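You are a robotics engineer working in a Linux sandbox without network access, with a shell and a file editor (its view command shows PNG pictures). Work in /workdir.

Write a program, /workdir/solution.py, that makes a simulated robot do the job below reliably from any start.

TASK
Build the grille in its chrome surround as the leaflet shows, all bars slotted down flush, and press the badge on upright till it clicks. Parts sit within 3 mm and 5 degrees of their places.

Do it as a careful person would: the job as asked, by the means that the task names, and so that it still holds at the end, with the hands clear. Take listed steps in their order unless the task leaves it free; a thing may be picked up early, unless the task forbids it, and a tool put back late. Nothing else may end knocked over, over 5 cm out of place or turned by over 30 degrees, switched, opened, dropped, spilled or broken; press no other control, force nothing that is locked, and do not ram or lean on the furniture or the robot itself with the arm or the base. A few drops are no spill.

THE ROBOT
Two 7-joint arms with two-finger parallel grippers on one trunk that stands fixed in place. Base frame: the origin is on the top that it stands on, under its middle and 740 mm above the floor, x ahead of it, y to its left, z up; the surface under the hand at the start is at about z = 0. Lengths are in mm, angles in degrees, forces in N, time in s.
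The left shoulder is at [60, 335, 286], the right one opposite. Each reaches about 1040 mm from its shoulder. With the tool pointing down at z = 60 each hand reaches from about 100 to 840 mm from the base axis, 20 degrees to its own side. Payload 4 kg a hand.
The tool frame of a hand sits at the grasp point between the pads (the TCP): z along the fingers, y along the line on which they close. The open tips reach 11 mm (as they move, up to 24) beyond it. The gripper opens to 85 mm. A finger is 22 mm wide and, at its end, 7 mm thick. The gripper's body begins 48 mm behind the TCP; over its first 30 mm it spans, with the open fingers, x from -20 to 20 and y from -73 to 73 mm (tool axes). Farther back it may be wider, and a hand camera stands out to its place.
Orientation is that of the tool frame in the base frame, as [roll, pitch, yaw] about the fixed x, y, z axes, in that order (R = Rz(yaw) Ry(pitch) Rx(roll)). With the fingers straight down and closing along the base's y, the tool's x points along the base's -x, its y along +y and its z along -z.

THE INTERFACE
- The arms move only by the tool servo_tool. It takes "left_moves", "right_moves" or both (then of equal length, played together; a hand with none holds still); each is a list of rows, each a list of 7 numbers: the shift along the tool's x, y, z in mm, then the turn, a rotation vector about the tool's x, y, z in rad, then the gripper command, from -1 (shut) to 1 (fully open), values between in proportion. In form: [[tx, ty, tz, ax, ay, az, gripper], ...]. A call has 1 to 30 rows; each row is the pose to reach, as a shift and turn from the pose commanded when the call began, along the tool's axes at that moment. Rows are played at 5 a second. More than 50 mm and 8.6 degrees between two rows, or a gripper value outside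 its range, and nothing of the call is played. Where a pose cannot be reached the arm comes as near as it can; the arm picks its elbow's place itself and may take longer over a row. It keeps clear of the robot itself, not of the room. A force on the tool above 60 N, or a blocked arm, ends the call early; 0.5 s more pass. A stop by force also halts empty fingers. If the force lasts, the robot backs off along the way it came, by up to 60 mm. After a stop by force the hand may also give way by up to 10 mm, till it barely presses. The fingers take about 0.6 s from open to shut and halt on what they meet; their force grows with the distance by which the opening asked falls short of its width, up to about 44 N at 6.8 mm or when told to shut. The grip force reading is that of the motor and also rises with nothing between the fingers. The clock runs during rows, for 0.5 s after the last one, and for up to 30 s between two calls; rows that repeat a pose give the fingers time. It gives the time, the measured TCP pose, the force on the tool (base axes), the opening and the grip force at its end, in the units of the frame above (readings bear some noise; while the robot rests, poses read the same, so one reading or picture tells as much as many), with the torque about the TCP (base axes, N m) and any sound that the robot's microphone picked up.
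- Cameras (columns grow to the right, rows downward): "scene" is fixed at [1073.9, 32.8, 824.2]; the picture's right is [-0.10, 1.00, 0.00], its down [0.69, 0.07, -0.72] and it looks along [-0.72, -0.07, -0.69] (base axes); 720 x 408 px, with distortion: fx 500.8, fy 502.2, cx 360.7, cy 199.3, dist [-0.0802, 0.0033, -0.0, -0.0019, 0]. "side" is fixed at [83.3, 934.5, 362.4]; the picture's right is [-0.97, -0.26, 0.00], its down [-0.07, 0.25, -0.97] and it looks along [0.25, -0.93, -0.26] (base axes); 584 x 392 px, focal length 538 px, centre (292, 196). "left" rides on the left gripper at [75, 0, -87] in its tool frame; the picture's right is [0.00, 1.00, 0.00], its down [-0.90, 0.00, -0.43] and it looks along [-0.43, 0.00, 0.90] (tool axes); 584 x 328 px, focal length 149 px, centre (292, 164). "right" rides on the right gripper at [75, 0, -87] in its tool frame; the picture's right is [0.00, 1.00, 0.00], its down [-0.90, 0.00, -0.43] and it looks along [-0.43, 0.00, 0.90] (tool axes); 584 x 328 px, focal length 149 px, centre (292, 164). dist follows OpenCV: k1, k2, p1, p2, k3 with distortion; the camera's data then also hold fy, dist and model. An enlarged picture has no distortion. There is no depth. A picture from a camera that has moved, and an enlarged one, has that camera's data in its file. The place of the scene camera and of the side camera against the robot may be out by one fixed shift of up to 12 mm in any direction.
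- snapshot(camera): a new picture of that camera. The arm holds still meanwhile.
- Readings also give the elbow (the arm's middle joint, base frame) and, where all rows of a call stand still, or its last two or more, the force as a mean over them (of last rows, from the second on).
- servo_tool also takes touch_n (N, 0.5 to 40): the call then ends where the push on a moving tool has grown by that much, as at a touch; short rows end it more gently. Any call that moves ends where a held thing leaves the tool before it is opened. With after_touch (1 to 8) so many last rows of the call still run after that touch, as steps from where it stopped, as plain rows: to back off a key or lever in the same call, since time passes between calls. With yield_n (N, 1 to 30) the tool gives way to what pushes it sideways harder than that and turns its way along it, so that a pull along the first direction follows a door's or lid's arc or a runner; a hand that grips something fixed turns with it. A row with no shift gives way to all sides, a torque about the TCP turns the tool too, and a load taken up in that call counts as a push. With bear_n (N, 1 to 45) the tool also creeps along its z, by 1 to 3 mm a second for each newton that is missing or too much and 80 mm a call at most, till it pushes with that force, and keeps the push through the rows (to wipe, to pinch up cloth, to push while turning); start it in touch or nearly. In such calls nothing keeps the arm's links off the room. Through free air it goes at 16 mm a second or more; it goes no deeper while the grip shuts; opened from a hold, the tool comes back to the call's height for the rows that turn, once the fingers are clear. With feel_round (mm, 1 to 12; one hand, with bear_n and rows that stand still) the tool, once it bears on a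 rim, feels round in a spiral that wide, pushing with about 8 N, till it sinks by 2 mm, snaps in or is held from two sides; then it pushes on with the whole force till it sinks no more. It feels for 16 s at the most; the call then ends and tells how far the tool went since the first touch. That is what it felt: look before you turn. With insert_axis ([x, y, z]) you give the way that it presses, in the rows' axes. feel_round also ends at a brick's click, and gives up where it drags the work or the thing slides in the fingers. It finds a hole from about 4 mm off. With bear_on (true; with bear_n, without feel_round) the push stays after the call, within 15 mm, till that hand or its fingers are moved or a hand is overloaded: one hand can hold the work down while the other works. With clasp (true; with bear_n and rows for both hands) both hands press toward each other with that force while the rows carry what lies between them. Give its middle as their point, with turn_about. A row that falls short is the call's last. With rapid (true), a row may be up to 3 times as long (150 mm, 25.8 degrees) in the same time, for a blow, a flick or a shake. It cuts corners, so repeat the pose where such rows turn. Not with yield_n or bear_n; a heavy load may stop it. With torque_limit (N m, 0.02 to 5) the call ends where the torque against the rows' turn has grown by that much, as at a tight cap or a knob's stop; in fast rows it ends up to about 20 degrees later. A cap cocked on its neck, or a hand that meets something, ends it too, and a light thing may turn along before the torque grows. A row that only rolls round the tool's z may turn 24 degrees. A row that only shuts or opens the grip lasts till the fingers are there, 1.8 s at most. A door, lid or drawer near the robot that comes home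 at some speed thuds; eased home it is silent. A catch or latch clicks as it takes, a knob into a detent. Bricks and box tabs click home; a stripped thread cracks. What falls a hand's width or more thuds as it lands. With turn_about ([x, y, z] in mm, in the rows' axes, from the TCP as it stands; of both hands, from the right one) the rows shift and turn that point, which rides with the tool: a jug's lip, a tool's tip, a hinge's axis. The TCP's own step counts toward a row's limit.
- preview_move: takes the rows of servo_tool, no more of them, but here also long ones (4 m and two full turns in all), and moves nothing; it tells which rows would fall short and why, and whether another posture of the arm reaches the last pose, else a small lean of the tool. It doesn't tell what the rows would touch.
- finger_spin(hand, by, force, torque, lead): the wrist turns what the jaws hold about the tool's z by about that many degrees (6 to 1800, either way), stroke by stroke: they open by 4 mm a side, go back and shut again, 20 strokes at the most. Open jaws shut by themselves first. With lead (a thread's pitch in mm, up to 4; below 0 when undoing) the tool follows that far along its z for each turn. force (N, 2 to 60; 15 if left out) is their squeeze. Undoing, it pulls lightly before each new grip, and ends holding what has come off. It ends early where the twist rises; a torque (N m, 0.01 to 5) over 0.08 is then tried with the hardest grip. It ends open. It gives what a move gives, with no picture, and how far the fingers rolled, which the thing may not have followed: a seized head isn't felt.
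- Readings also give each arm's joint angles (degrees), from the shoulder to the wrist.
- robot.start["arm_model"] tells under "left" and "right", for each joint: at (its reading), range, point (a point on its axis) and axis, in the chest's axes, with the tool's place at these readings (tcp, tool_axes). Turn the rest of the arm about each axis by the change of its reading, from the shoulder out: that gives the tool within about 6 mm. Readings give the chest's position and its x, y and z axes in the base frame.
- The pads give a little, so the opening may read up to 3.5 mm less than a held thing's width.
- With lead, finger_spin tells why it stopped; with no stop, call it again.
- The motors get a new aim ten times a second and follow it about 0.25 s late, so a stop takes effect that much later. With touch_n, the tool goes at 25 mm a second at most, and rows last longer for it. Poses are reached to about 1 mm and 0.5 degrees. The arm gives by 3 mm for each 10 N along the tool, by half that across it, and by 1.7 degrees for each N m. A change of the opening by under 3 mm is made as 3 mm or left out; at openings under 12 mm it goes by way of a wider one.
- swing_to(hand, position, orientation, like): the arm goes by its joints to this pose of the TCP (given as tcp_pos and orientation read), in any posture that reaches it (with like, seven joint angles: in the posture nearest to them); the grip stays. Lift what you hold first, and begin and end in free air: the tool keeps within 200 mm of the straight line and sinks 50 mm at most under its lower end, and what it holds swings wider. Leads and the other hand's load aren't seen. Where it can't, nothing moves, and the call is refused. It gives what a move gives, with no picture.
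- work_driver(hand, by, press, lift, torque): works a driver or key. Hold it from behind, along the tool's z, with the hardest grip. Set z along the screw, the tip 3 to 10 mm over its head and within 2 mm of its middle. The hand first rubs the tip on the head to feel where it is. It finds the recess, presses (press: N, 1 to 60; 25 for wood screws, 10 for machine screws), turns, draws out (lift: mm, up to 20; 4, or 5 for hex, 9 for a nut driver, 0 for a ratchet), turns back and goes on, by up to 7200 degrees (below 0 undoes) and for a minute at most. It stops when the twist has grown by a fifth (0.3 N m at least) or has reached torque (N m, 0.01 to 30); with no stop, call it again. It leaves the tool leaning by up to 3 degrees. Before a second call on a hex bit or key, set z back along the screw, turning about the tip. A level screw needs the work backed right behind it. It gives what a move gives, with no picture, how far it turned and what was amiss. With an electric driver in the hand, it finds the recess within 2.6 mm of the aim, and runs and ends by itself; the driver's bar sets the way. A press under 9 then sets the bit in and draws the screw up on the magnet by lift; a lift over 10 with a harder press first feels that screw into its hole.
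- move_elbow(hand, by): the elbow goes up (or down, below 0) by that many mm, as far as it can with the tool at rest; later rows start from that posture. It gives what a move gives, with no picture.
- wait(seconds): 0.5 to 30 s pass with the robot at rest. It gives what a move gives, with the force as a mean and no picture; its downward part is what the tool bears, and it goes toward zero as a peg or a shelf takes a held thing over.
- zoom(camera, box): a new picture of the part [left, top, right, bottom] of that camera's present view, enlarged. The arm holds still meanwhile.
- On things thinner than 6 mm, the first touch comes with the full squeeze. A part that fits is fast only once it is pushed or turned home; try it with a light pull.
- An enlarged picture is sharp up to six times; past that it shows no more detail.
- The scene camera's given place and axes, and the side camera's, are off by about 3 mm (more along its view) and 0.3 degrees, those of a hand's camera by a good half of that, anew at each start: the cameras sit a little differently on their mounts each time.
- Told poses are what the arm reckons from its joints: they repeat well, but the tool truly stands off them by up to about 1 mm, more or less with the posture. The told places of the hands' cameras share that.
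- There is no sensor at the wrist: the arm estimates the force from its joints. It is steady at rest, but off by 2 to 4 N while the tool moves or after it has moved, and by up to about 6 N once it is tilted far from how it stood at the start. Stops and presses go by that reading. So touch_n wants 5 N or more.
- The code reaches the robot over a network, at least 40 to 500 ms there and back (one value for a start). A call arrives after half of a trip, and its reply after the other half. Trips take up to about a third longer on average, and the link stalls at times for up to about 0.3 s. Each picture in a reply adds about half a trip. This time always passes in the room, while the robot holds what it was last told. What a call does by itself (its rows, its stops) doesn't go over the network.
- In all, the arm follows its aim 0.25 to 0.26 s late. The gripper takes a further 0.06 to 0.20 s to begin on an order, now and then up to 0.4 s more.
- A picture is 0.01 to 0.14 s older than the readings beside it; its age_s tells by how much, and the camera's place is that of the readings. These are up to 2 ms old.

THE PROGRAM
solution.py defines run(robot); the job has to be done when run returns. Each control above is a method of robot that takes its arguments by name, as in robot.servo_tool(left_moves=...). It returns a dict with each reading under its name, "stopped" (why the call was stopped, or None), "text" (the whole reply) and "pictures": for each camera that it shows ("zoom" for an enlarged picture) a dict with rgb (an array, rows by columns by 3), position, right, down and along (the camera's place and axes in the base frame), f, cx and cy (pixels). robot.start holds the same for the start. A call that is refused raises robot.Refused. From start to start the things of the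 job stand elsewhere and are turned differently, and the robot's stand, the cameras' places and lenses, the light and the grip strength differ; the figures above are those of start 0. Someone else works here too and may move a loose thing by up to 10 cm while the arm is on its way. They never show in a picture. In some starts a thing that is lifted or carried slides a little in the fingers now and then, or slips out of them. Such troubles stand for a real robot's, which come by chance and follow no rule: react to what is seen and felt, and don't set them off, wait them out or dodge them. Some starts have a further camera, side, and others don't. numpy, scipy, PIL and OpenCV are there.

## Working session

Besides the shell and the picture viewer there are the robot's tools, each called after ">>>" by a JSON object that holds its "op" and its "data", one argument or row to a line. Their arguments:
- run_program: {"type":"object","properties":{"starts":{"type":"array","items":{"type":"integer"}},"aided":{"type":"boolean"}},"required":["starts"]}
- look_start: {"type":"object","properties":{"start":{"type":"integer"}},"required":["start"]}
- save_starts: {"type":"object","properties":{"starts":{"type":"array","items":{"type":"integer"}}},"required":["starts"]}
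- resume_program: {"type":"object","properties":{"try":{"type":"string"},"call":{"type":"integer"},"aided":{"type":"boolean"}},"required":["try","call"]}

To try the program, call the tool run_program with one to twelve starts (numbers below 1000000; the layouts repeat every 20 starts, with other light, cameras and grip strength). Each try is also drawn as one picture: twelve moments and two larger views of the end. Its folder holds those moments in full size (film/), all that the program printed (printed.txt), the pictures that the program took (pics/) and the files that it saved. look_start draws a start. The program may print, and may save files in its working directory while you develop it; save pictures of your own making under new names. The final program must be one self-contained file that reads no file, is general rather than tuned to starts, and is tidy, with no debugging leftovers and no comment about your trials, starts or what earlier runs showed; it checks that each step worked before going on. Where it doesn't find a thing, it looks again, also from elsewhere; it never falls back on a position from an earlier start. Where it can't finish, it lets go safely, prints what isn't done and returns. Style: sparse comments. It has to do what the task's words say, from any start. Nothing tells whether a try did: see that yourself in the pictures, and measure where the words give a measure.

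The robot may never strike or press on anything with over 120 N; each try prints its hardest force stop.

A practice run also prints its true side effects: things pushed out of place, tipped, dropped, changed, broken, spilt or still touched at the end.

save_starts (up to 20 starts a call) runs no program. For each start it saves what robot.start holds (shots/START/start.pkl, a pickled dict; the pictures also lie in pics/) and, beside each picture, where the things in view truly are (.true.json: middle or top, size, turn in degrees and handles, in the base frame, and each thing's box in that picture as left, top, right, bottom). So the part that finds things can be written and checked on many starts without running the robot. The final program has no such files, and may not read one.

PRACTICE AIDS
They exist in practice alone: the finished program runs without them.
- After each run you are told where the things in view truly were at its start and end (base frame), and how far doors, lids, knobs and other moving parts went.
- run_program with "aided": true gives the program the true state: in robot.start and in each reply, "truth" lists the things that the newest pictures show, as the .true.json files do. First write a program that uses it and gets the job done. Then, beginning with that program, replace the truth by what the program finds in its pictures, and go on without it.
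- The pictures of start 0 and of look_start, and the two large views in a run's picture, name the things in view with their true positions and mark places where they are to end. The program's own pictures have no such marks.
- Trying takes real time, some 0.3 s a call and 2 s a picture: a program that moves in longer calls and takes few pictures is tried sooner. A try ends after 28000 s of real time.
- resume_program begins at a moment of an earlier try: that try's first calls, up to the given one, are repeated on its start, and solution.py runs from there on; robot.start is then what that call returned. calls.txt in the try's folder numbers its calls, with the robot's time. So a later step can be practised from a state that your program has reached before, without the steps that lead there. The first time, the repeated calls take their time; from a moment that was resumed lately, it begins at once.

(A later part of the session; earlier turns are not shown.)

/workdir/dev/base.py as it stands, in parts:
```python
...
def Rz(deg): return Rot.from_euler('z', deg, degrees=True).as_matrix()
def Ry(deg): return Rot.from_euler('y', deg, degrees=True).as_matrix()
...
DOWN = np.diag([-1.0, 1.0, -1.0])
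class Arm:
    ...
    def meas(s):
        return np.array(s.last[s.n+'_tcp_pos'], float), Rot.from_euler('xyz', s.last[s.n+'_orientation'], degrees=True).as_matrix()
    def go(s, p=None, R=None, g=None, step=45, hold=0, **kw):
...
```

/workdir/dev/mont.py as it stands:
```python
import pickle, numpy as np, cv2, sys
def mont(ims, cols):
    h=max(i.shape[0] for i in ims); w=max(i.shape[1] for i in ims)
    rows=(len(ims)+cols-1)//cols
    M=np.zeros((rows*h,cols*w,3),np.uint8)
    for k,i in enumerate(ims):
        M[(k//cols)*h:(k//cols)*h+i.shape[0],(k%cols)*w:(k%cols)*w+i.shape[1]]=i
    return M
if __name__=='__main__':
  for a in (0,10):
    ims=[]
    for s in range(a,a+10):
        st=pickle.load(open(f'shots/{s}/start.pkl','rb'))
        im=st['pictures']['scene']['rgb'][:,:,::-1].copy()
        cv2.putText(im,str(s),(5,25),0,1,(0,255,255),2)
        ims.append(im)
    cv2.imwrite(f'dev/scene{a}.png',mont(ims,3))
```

View /workdir/runs/002_start0/film.png

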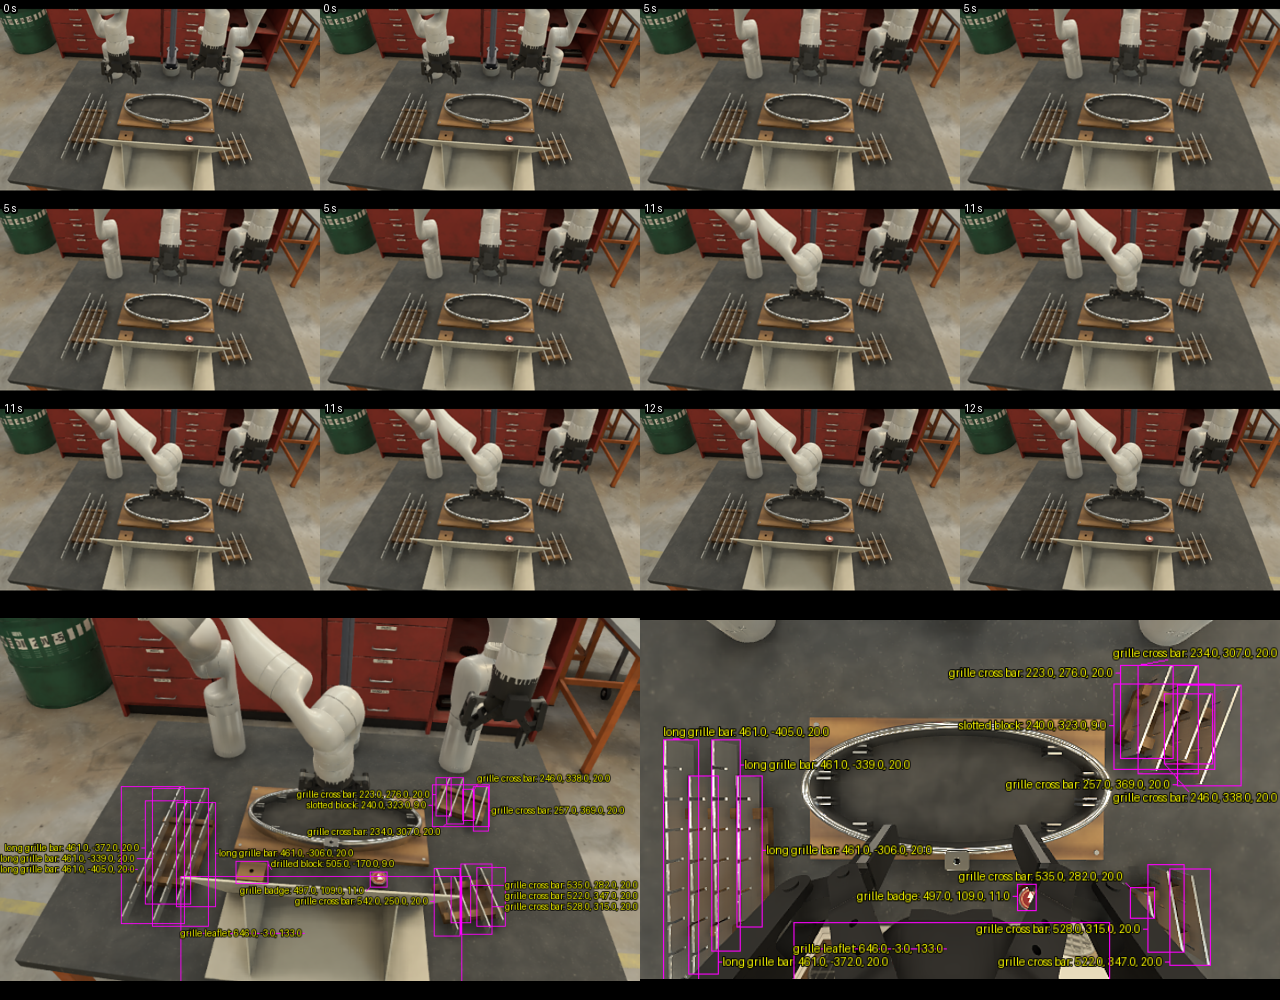

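```bash
cd /workdir; cat > dev/m.py <<'E'
import sys, cv2, numpy as np
sys.path.insert(0,'/workdir/dev')
from mont import mont
# usage: m.py out cols scale rot files...
out, cols, sc, rot = sys.argv[1], int(sys.argv[2]), float(sys.argv[3]), int(sys.argv[4])
ims=[]
for f in sys.argv[5:]:
    im=cv2.imread(f)
    if rot: im=im[::-1,::-1].copy()
    im=cv2.resize(im,None,fx=sc,fy=sc,interpolation=cv2.INTER_CUBIC if sc>=1 else cv2.INTER_AREA)
    cv2.putText(im,f.split('/')[-1][:-4],(3,14),0,0.5,(0,255,255),1)
    ims.append(im)
cv2.imwrite(out,mont(ims,cols))
E
python3 dev/m.py dev/a.png 3 1 1 runs/002_start0/pics/00[345789]*.png runs/002_start0/pics/01[0156]*.png
```

```text
(no output)
```

View /workdir/dev/a.png

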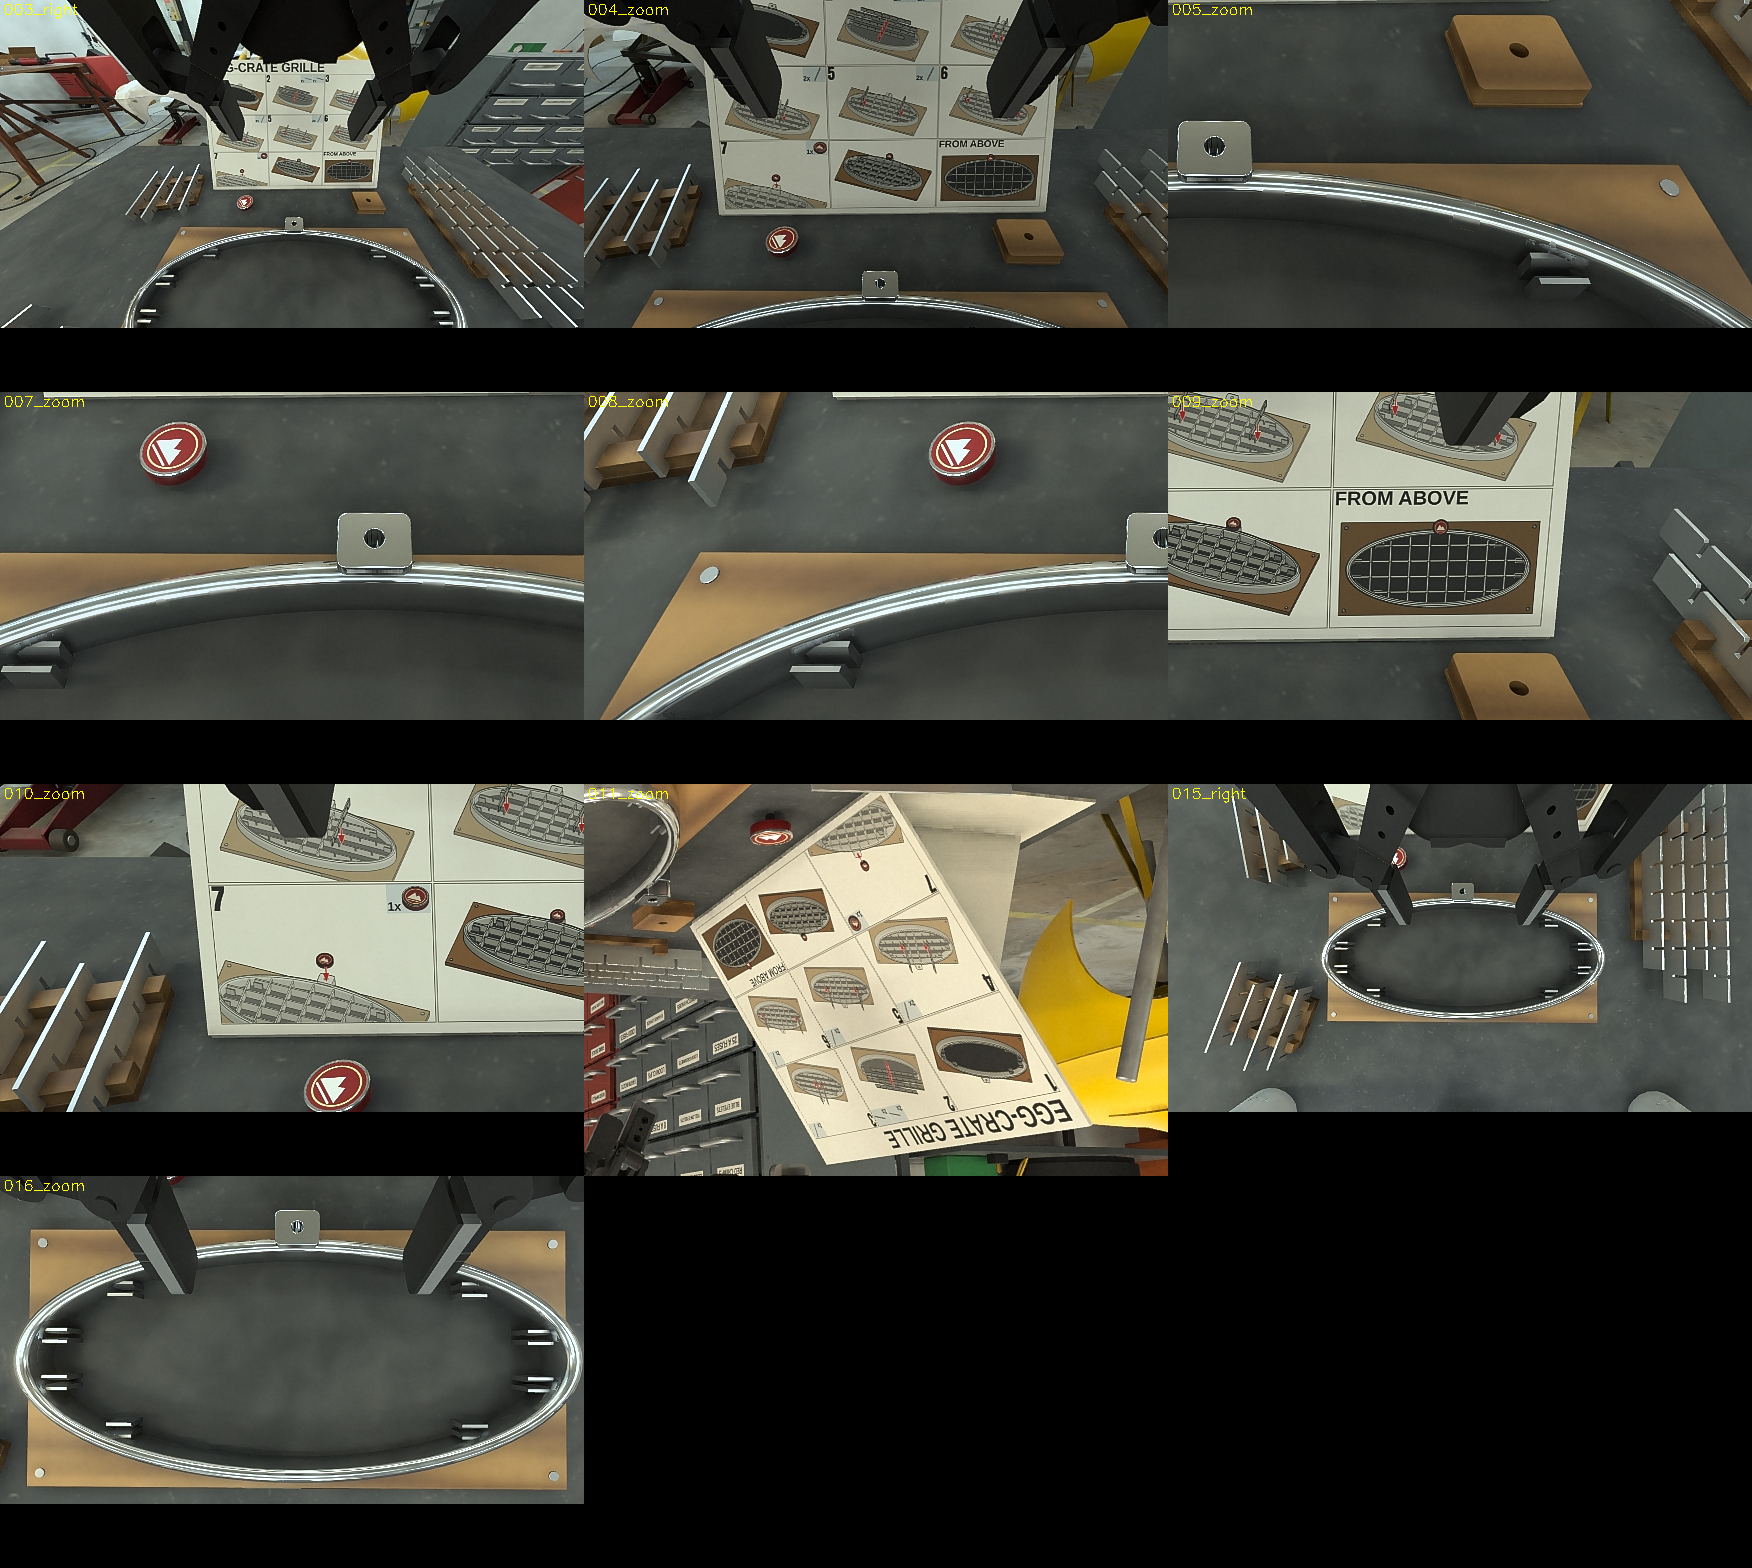

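```bash
cd /workdir; cat >> dev/base.py <<'E'

CAM_P = np.array([75.0, 0, -87.0])
CAM_AX = np.array([[0, 1, 0], [-0.9022, 0, -0.4314], [-0.4314, 0, 0.9022]])
def zoom_at(arm, pt, mag=6):
    p, R = arm.meas()
    v = CAM_AX @ (R.T @ (np.array(pt, float) - p) - CAM_P)
    u, w = 292 + 148.6*v[0]/v[2], 164 + 148.6*v[1]/v[2]
    a, b = 292/mag, 164/mag
    u, w = np.clip(u, a, 584-a), np.clip(w, b, 328-b)
    return arm.r.zoom(camera=arm.n, box=[float(u-a), float(w-b), float(u+a), float(w+b)])['pictures']['zoom']
E
cat dev/base.py > solution.py; cat >> solution.py <<'E'

def run(robot):
    L, R = Arm(robot, 'left'), Arm(robot, 'right')
    r = L.go([380, 300, 320])
    r = R.go([440, 0, 330], Ry(-45) @ DOWN)
    r = R.go([500, 0, 330], Ry(-45) @ DOWN)
    z = robot.snapshot(camera='right')
    for t in (0.78, 0.48, 0.17):
        for y in (135, 0, -135):
            zoom_at(R, [555+t*160, y, t*265], 6 if t < 0.5 else 5)
    r = R.go([400, 0, 300], DOWN)
    r = R.go([400, -150, 100], Ry(20) @ DOWN)
    z = robot.snapshot(camera='right')
    zoom_at(R, [315, -195, 25], 3)
    zoom_at(R, [345, -140, 25], 3)
    zoom_at(R, [380, -140, 25], 3)
    r = R.go([400, -100, 100], Rz(-80) @ DOWN)
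    z = robot.snapshot(camera='right')
    zoom_at(R, [335, -195, 25], 4)
    zoom_at(R, [375, -140, 25], 4)
    zoom_at(R, [461, -306, 25], 4)
    r = R.go([400, -230, 80], Rz(-90) @ Ry(-20) @ DOWN)
    z = robot.snapshot(camera='right')
    zoom_at(R, [461, -306, 25], 3)
    zoom_at(R, [360, -306, 25], 3)
    r = R.go([400, -230, 200], DOWN)
    r = L.go([240, 230, 250], Rz(70) @ Ry(-20) @ DOWN)
    r = L.go([215, 230, 90], Rz(70) @ Ry(-20) @ DOWN)
    z = robot.snapshot(camera='left')
    zoom_at(L, [223, 276, 20], 2)
    r = L.go([300, 130, 200], DOWN)
    r = L.go([450, 110, 70], Ry(-20) @DOWN)
    z = robot.snapshot(camera='left')
    zoom_at(L, [497, 109, 15], 5)
    zoom_at(L, [420, 0, 30], 5)
    zoom_at(L, [505, -170, 15], 6)
    r = L.go([400, 130, 200], DOWN)
E
```

```text
(no output)
```

>>> {"op": "run_program", "data": {
  "starts": [0],
  "aided": true
}}

```text
start 0: the program ran to its end; ended at 43 s after 40 calls; force stops 0; side effects: none; picture: runs/003_start0/film.png
truly, at the start (base frame, mm): long grille bar middle [461.0, -306.0, 20.0], turned 0.0 degrees; long grille bar middle [461.0, -339.0, 20.0], turned 0.0 degrees; long grille bar middle [461.0, -372.0, 20.0], turned 0.0 degrees; long grille bar middle [461.0, -405.0, 20.0], turned 0.0 degrees; grille cross bar middle [257.0, 369.0, 20.0], turned -20.0 degrees; grille cross bar middle [246.0, 338.0, 20.0], turned -20.0 degrees; grille cross bar middle [234.0, 307.0, 20.0], turned -20.0 degrees; grille cross bar middle [223.0, 276.0, 20.0], turned -20.0 degrees; grille cross bar middle [522.0, 347.0, 20.0], turned 12.0 degrees; grille cross bar middle [528.0, 315.0, 20.0], turned 12.0 degrees; grille cross bar middle [535.0, 282.0, 20.0], turned 12.0 degrees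; grille cross bar middle [542.0, 250.0, 20.0], turned 12.0 degrees; grille badge middle [497.0, 109.0, 11.0], turned -145.0 degrees; drilled block middle [505.0, -170.0, 9.0], turned -90.0 degrees; slotted block middle [461.0, -355.0, 9.0], turned 0.0 degrees; grille leaflet middle [646.0, -3.0, 133.0], turned -89.0 degrees
truly, at the end (base frame, mm): long grille bar middle [461.0, -306.0, 20.0], turned 0.0 degrees; long grille bar middle [461.0, -339.0, 20.0], turned 0.0 degrees; long grille bar middle [461.0, -372.0, 20.0], turned 0.0 degrees; long grille bar middle [461.0, -405.0, 20.0], turned 0.0 degrees; grille cross bar middle [257.0, 369.0, 20.0], turned -20.0 degrees; grille cross bar middle [246.0, 338.0, 20.0], turned -20.0 degrees; grille cross bar middle [234.0, 307.0, 20.0], turned -20.0 degrees; grille cross bar middle [223.0, 276.0, 20.0], turned -20.0 degrees; grille cross bar middle [522.0, 347.0, 20.0], turned 12.0 degrees; grille cross bar middle [528.0, 315.0, 20.0], turned 12.0 degrees; grille cross bar middle [535.0, 282.0, 20.0], turned 12.0 degrees; grille cross bar middle [542.0, 250.0, 20.0], turned 12.0 degrees; grille badge middle [497.0, 109.0, 11.0], turned -145.0 degrees; drilled block middle [505.0, -170.0, 9.0], turned -90.0 degrees; slotted block middle [461.0, -355.0, 9.0], turned 0.0 degrees; slotted block middle [532.0, 299.0, 9.0], turned 12.0 degrees
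```

```bash
cd /workdir; F=($(ls runs/003_start0/pics/*.png | grep -v 000_)); echo ${F[@]}; python3 dev/m.py dev/a.png 3 1 1 ${F[@]:1:9};  python3 dev/m.py dev/b.png 3 1 1 ${F[@]:10:20}
```

```text
runs/003_start0/pics/005_right.png runs/003_start0/pics/006_zoom.png runs/003_start0/pics/007_zoom.png runs/003_start0/pics/008_zoom.png runs/003_start0/pics/009_zoom.png runs/003_start0/pics/010_zoom.png runs/003_start0/pics/011_zoom.png runs/003_start0/pics/012_zoom.png runs/003_start0/pics/013_zoom.png runs/003_start0/pics/014_zoom.png runs/003_start0/pics/018_right.png runs/003_start0/pics/019_zoom.png runs/003_start0/pics/020_zoom.png runs/003_start0/pics/021_zoom.png runs/003_start0/pics/024_right.png runs/003_start0/pics/025_zoom.png runs/003_start0/pics/026_zoom.png runs/003_start0/pics/027_zoom.png runs/003_start0/pics/029_right.png runs/003_start0/pics/030_zoom.png runs/003_start0/pics/031_zoom.png runs/003_start0/pics/037_left.png runs/003_start0/pics/038_zoom.png runs/003_start0/pics/042_left.png runs/003_start0/pics/043_zoom.png runs/003_start0/pics/044_zoom.png runs/003_start0/pics/045_zoom.png
```

View /workdir/dev/a.png

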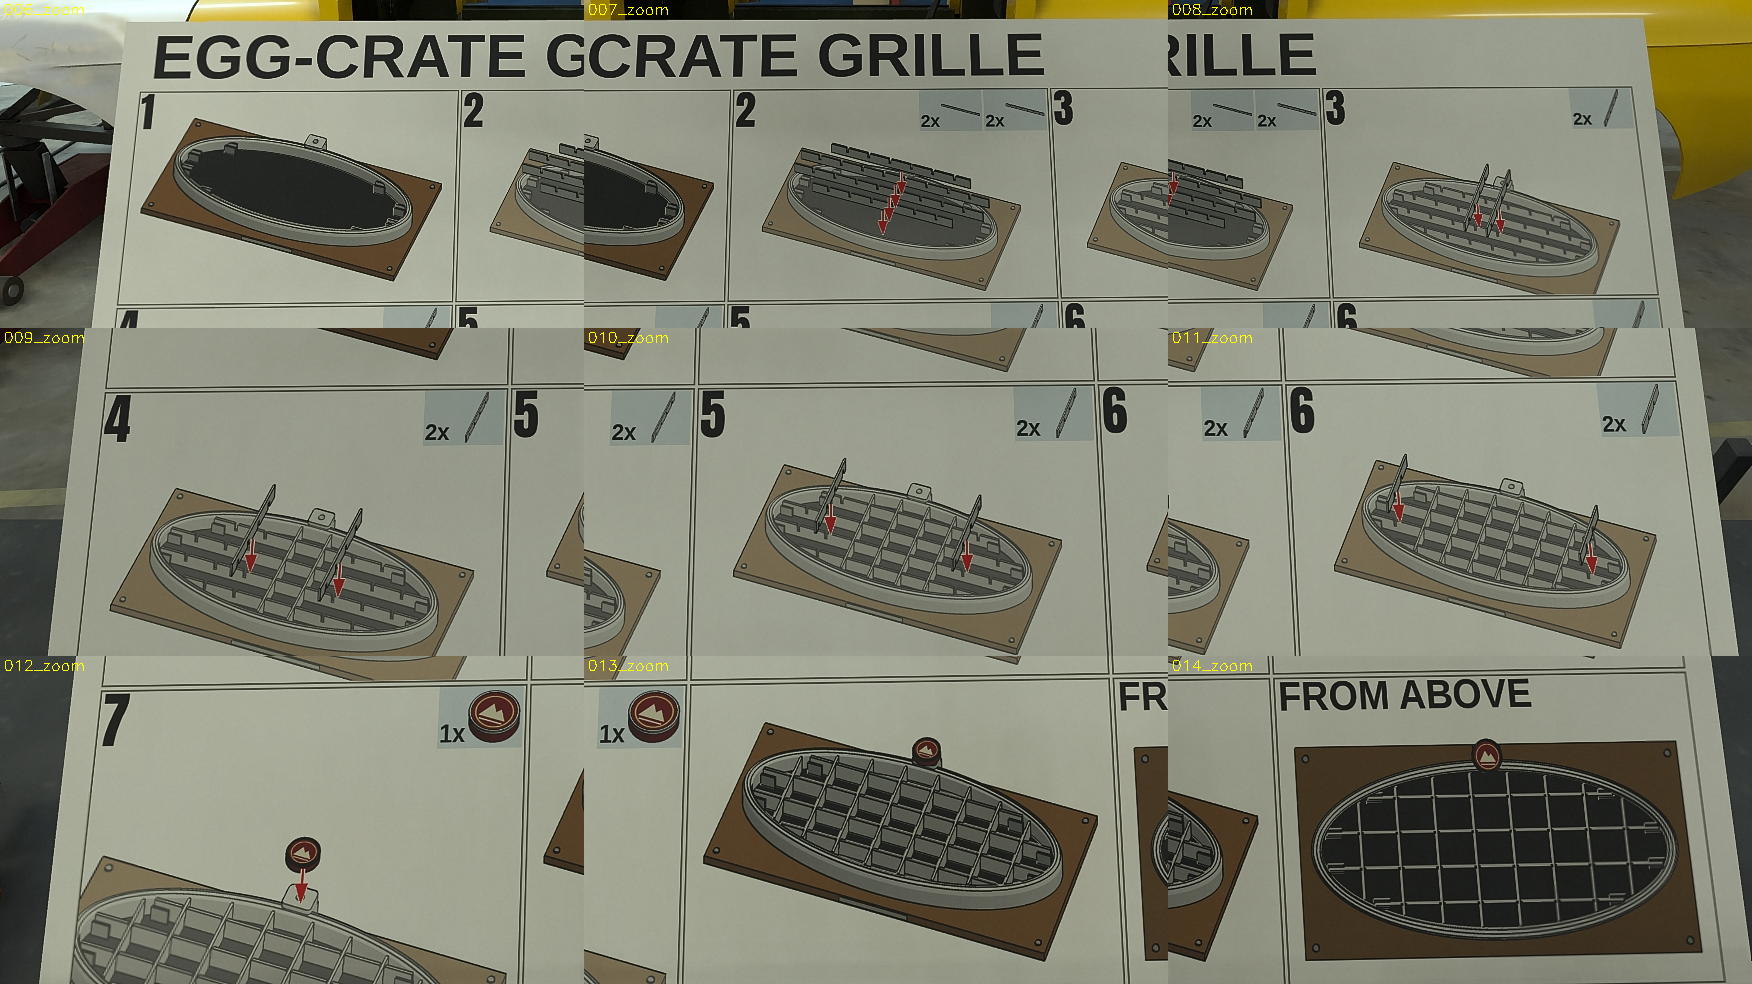

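View /workdir/dev/b.png

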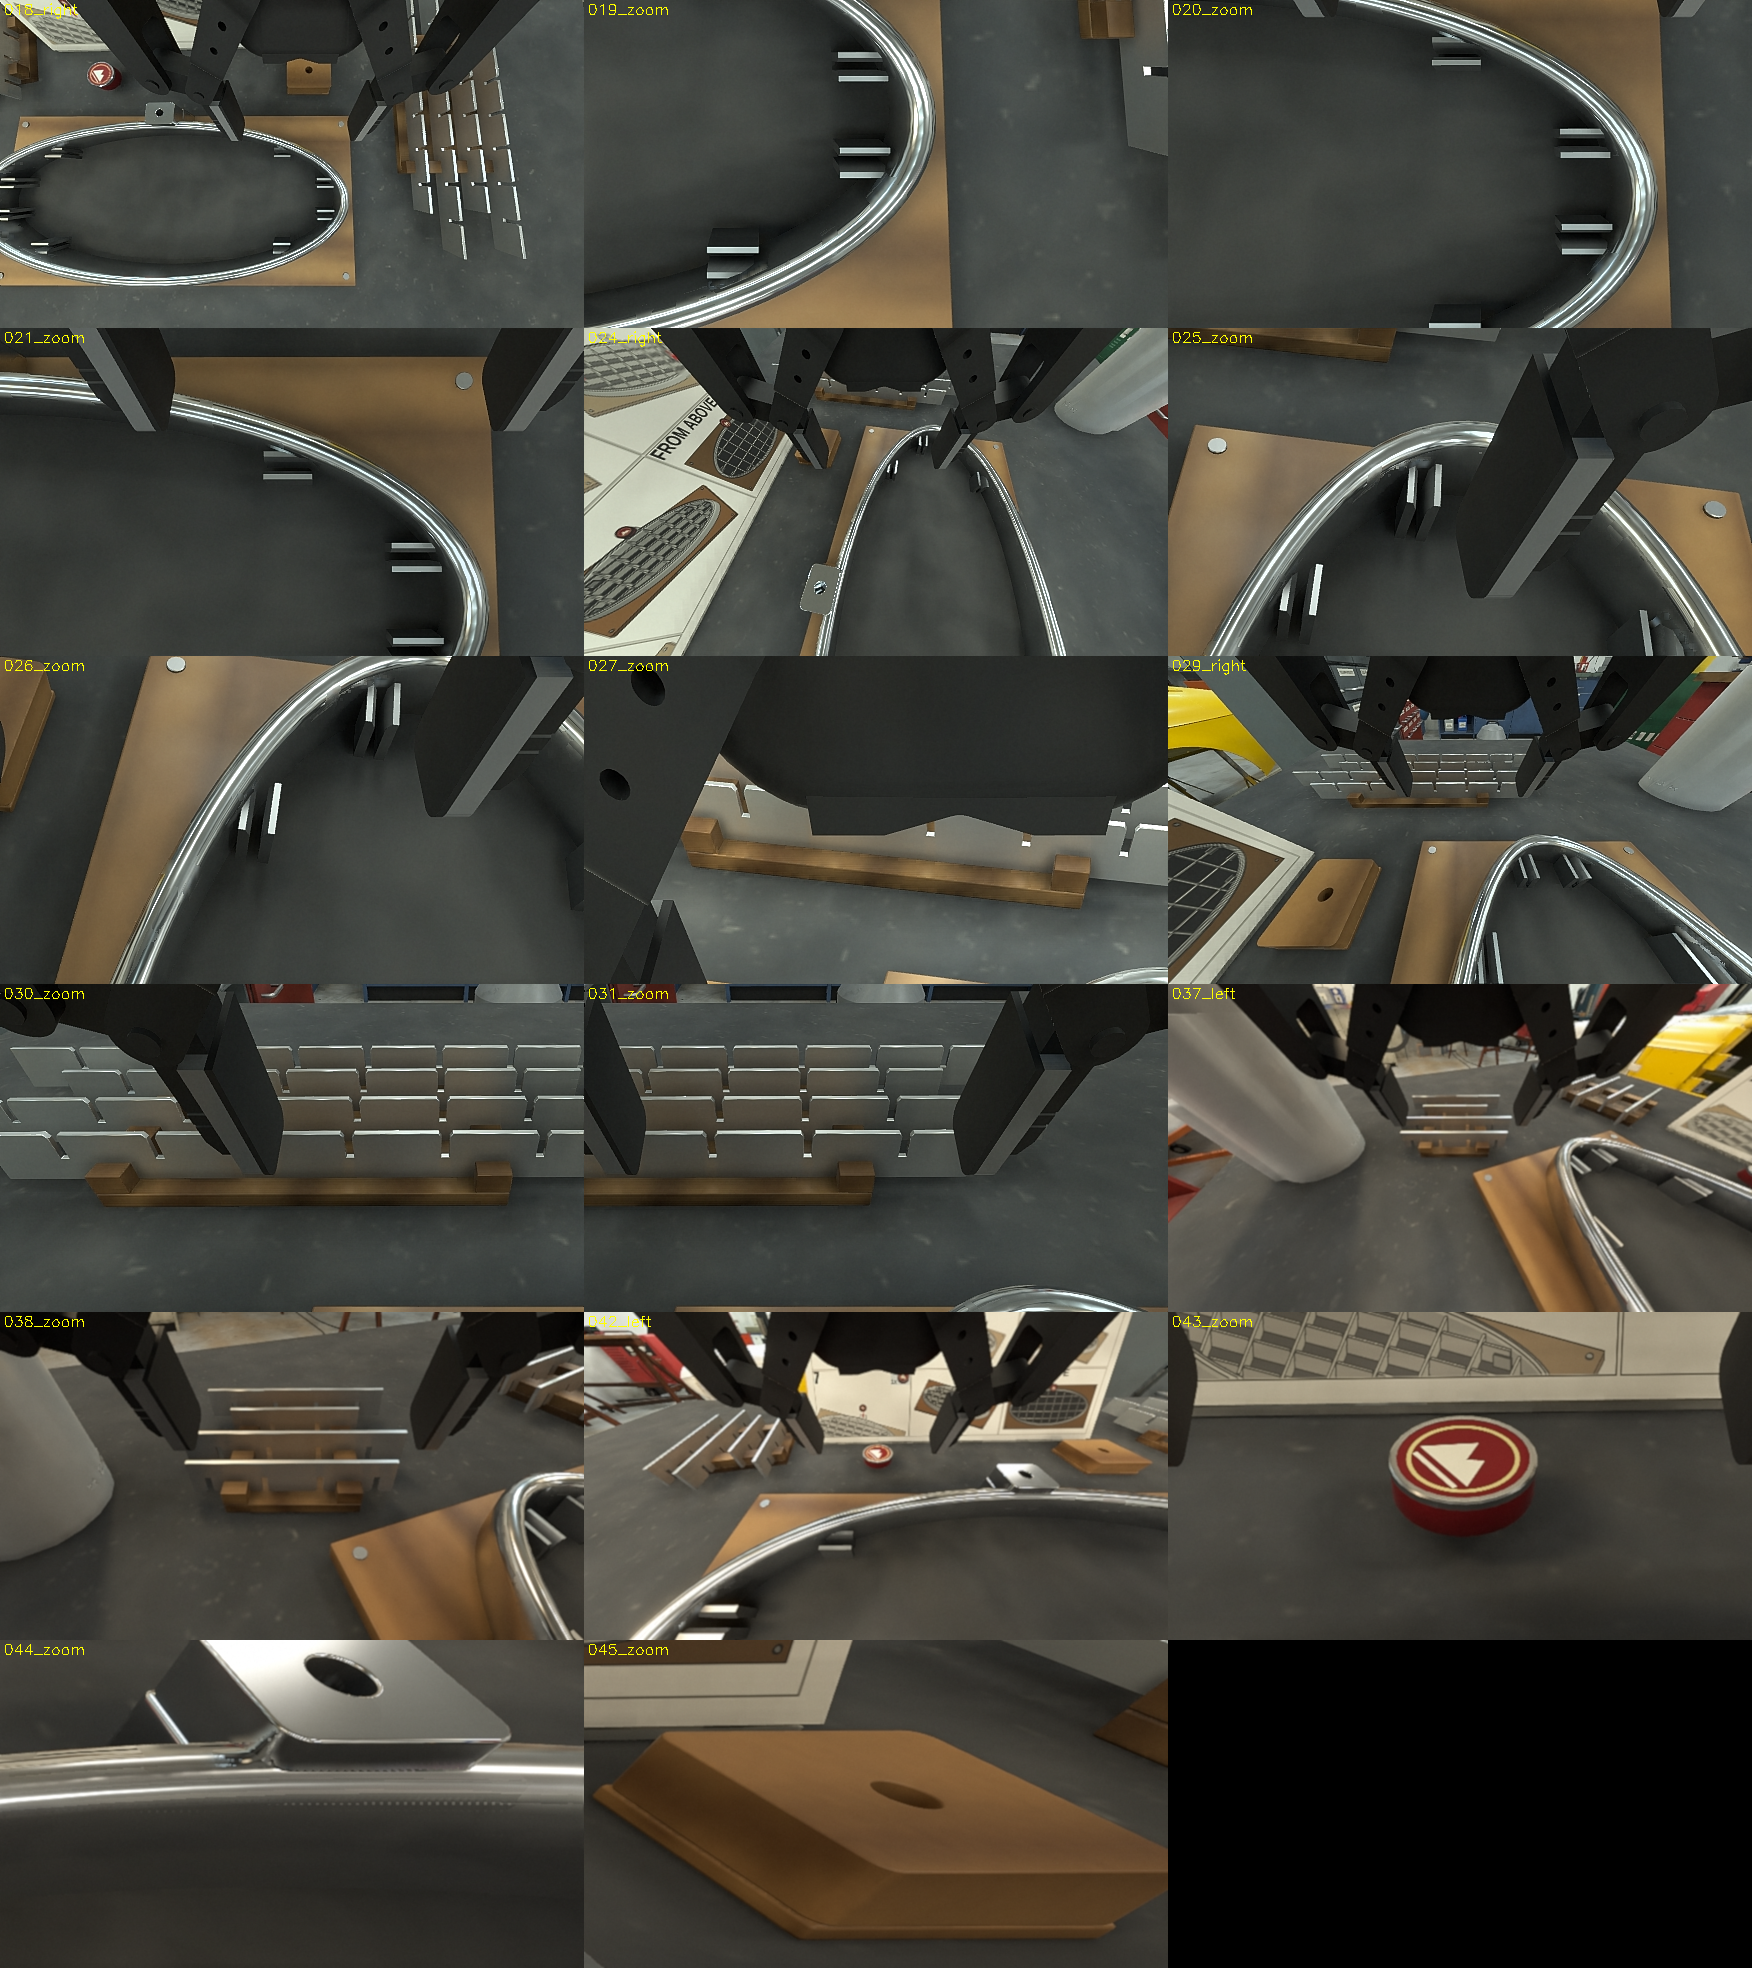

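```bash
cd /workdir; cat >> dev/base.py <<'E'
def cam_pose(cam, yaw, pitch):
    """tool pose that puts the camera at cam; pitch 25.5 looks straight down"""
    R = Rz(yaw) @ Ry(pitch) @ DOWN
    return np.array(cam, float) - R @ CAM_P, R
E
cat dev/base.py > solution.py; cat >> solution.py <<'E'

def run(robot):
    L, R = Arm(robot, 'left'), Arm(robot, 'right')
    r = L.go([380, 420, 320])
    for y in (-170, 0, 170):
        r = R.go(*cam_pose([325, y, 175], 0, 15))
        if y: pts = [[317, y*1.08, 35], [353, y*1.08, 35], [280, y*.8, 35], [390, y*.8, 35], [243, y*1.2, 15], [427, y*1.2, 15]]
        else: pts = [[430, 0, 40], [243, 0, 20]]
        for p in pts: zoom_at(R, p, 6)
    R.go([380, 0, 120], DOWN)
    R.go(*cam_pose([353, -60, 130], -90, -20))
    for p in ([353, -185, 30], [390, -135, 30], [280, -135, 30]): zoom_at(R, p, 6)
    R.go(*cam_pose([353, 0, 160], -90, -20))
    R.go(*cam_pose([300, -170, 160], 0, 0))
    R.go(*cam_pose([220, -170, 110], 0, -30))
    for p in ([317, -185, 30], [390, -135, 30]): zoom_at(R, p, 6)
    R.go([380, -200, 150], DOWN)
    R.go(*cam_pose([440, -190, 120], -90, -25))
    for p in ([440, -306, 25], [350, -306, 25]): zoom_at(R, p, 6)
    R.go([380, -200, 200], DOWN)
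    R.go(*cam_pose([470, -20, 160], 90, -35))
    R.go(*cam_pose([490, -40, 75], 90, -55))
    zoom_at(R, [497, 109, 10], 6)
    zoom_at(R, [540, 250, 20], 6)
    R.go(*cam_pose([470, -20, 200], 90, -35))
E
```

```text
(no output)
```

>>> {"op": "run_program", "data": {
  "starts": [0]
}}

```text
start 0: the program ran to its end; ended at 50 s after 38 calls; force stops 0; side effects: none; picture: runs/004_start0/film.png
truly, at the start (base frame, mm): long grille bar middle [461.0, -306.0, 20.0], turned 0.0 degrees; long grille bar middle [461.0, -339.0, 20.0], turned 0.0 degrees; long grille bar middle [461.0, -372.0, 20.0], turned 0.0 degrees; long grille bar middle [461.0, -405.0, 20.0], turned 0.0 degrees; grille cross bar middle [257.0, 369.0, 20.0], turned -20.0 degrees; grille cross bar middle [246.0, 338.0, 20.0], turned -20.0 degrees; grille cross bar middle [234.0, 307.0, 20.0], turned -20.0 degrees; grille cross bar middle [223.0, 276.0, 20.0], turned -20.0 degrees; grille cross bar middle [522.0, 347.0, 20.0], turned 12.0 degrees; grille cross bar middle [528.0, 315.0, 20.0], turned 12.0 degrees; grille cross bar middle [535.0, 282.0, 20.0], turned 12.0 degrees; grille cross bar middle [542.0, 250.0, 20.0], turned 12.0 degrees; grille badge middle [497.0, 109.0, 11.0], turned -145.0 degrees; drilled block middle [505.0, -170.0, 9.0], turned -90.0 degrees; slotted block middle [461.0, -355.0, 9.0], turned 0.0 degrees; grille leaflet middle [646.0, -3.0, 133.0], turned -89.0 degrees
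truly, at the end (base frame, mm): long grille bar middle [461.0, -306.0, 20.0], turned 0.0 degrees; long grille bar middle [461.0, -339.0, 20.0], turned 0.0 degrees; long grille bar middle [461.0, -372.0, 20.0], turned 0.0 degrees; long grille bar middle [461.0, -405.0, 20.0], turned 0.0 degrees; grille cross bar middle [257.0, 369.0, 20.0], turned -20.0 degrees; grille cross bar middle [246.0, 338.0, 20.0], turned -20.0 degrees; grille cross bar middle [234.0, 307.0, 20.0], turned -20.0 degrees; grille cross bar middle [223.0, 276.0, 20.0], turned -20.0 degrees; grille cross bar middle [522.0, 347.0, 20.0], turned 12.0 degrees; grille cross bar middle [528.0, 315.0, 20.0], turned 12.0 degrees; grille cross bar middle [535.0, 282.0, 20.0], turned 12.0 degrees; grille cross bar middle [542.0, 250.0, 20.0], turned 12.0 degrees; grille badge middle [497.0, 109.0, 11.0], turned -145.0 degrees; grille leaflet middle [646.0, -3.0, 133.0], turned -89.0 degrees; slotted block middle [532.0, 299.0, 9.0], turned 12.0 degrees; drilled block middle [505.0, -170.0, 9.0], turned -90.0 degrees
```

```bash
cd /workdir; F=($(ls runs/004_start0/pics/*.png | grep -v 000_)); echo ${#F[@]}; python3 dev/m.py dev/a.png 3 1 0 ${F[@]:0:1} ${F[@]:2:3} ${F[@]:6:2} ${F[@]:14:9}
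```

```text
23
```

View /workdir/dev/a.png

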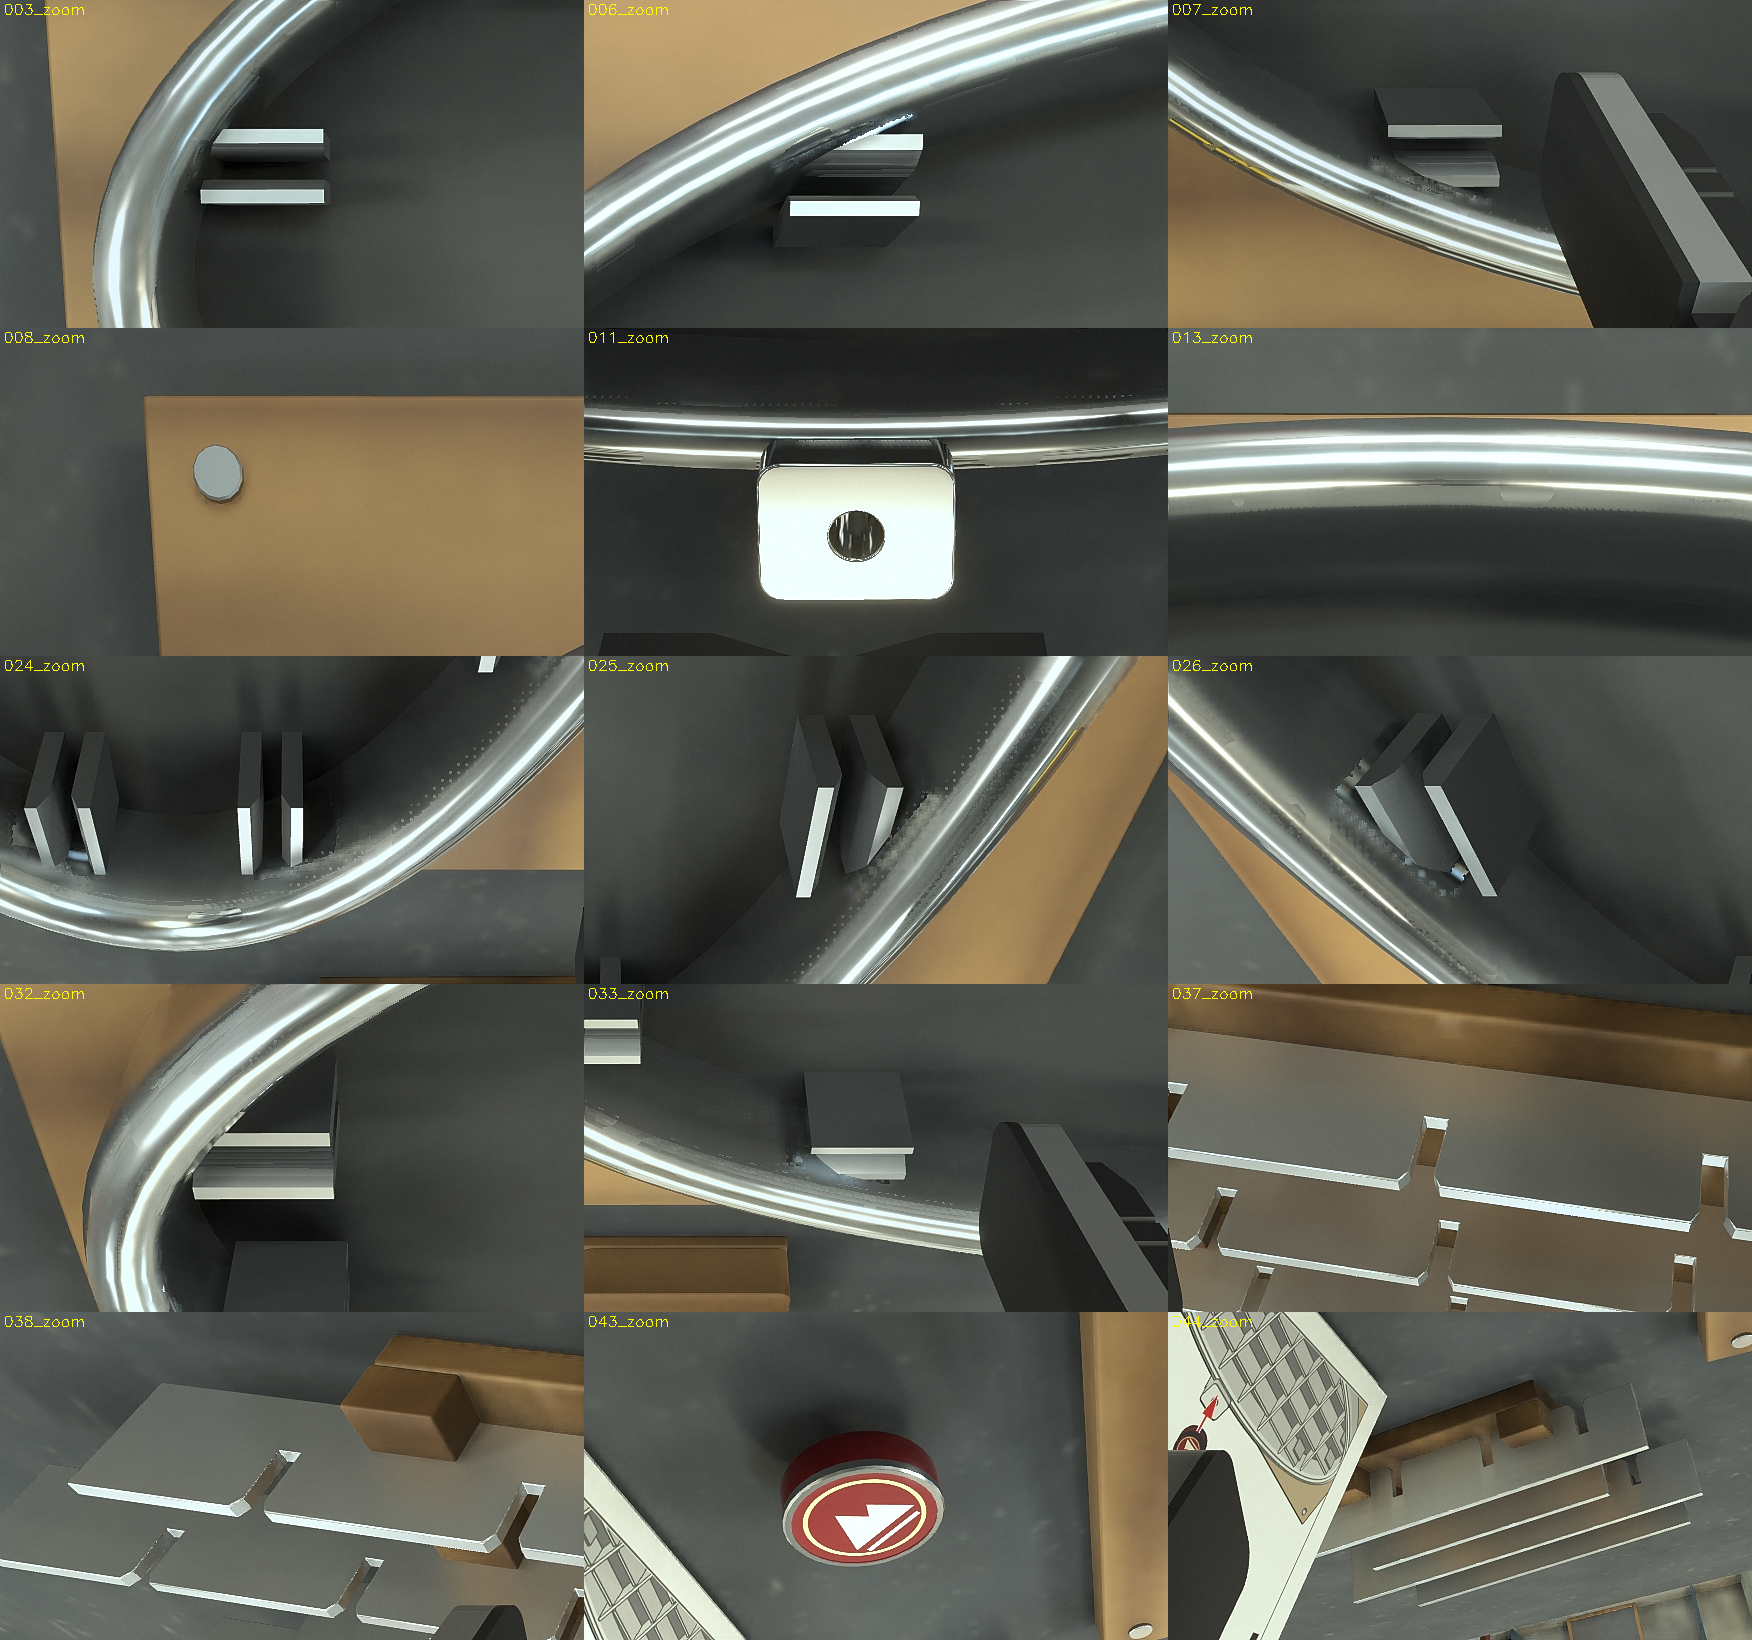

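```bash
cd /workdir; cat > dev/vis.py <<'E'
import json, glob, cv2, numpy as np
def load(f):
    f=f.replace('.png','').replace('.json','')
    c=json.load(open(f+'.json'))
    c={k:(np.array(v) if isinstance(v,list) else v) for k,v in c.items()}
    c['rgb']=cv2.imread(f+'.png')[:,:,::-1].copy()
    return c
def proj(c,P):
    d=np.asarray(P,float)-c['position']
    z=d@c['along']
    return np.stack([c['cx']+c['f']*(d@c['right'])/z, c['cy']+c['f']*(d@c['down'])/z],-1)
def ray(c,uv):
    d=c['along']+c['right']*(uv[0]-c['cx'])/c['f']+c['down']*(uv[1]-c['cy'])/c['f']
    return d/np.linalg.norm(d)
def onplane(c,uv,n,k):
    d=ray(c,uv); n=np.array(n,float)
    return c['position']+d*(k-c['position']@n)/(d@n)
def tri(obs):
    A=np.zeros((3,3));b=np.zeros(3)
    for c,uv in obs:
        d=ray(c,uv);M=np.eye(3)-np.outer(d,d);A+=M;b+=M@c['position']
    return np.linalg.solve(A,b)
def rect(c,o,a,b,ra,rb,s,grid=5):
    A=np.arange(ra[0],ra[1],1/s);B=np.arange(rb[0],rb[1],1/s)
    P=np.array(o,float)+A[None,:,None]*np.array(a,float)+B[:,None,None]*np.array(b,float)
    uv=(proj(c,P)-0.5).astype(np.float32)
    im=cv2.remap(c['rgb'],uv[...,0],uv[...,1],cv2.INTER_CUBIC)[:,:,::-1].copy()
    if grid:
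        for x in np.arange(np.ceil(ra[0]/grid)*grid,ra[1],grid):
            u=int(round((x-ra[0])*s)); im[::4,min(u,im.shape[1]-1)]=(0,255,0)
            if x%(2*grid)==0: cv2.putText(im,'%d'%x,(u,10),0,0.35,(0,255,255),1)
        for y in np.arange(np.ceil(rb[0]/grid)*grid,rb[1],grid):
            v=int(round((y-rb[0])*s)); im[min(v,im.shape[0]-1),::4]=(0,255,0)
            if y%(2*grid)==0: cv2.putText(im,'%d'%y,(0,v),0,0.35,(0,255,255),1)
    return im
E
cat > dev/t1.py <<'E'
import sys; sys.path.insert(0,'dev')
from vis import *; from mont import mont
np.set_printoptions(precision=2,suppress=True)
L=lambda n: load('runs/004_start0/pics/%03d_zoom'%n)
c3,c6,c7,c24,c25,c26,c32,c33=[L(n) for n in (3,6,7,24,25,26,32,33)]
# fork corners
print('inner fork near cheek outer corner',tri([(c3,(323,129)),(c24,(25,808-656)),(c32,(330,1134-984))]))
print('inner fork far cheek outer corner',tri([(c3,(324,203)),(c24,(90,808-656)),(c32,(334,1198-984))]))
print('outer fork',tri([(c6,(919-584,215)),(c26,(1441-1168,786-656))]),tri([(c6,(922-584,134)),(c26,(1355-1168,786-656))]))
print('outer fork far',tri([(c7,(1502-1168,125)),(c25,(818-584,788-656)),(c33,(913-584,1148-984))]))
print('fork floor', onplane(c24,(240,733-656),[0,1,0],-177))
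ims=[rect(L(37),[0,-304.5,0],[1,0,0],[0,0,-1],(405,495),(-40,0),10),rect(L(38),[0,-304.5,0],[1,0,0],[0,0,-1],(310,400),(-40,0),10)]
ims+=[rect(c24,[0,-177,0],[1,0,0],[0,0,-1],(290,380),(-45,-5),10)]
n=np.array([-np.sin(np.radians(12)),np.cos(np.radians(12)),0]);a=np.array([n[1],-n[0],0])
ims+=[rect(L(44),np.array([542,250,0])-1.5*n,a,[0,0,-1],(-80,10),(-40,0),10)]
ims+=[rect(L(43),np.array([497,109,0]),[1,0,0],[0,0,-1],(-45,45),(-40,0),10)]
cv2.imwrite('dev/a.png',mont(ims,2))
E
python3 dev/t1.py
```

```text
inner fork near cheek outer corner [ 309.77 -178.58   33.72]
inner fork far cheek outer corner [ 320.75 -178.73   33.6 ]
outer fork [ 283.55 -127.53   31.67] [ 272.24 -127.57   31.54]
outer fork far [ 382.65 -128.94   32.96]
fork floor [ 342.92 -177.     14.93]
```

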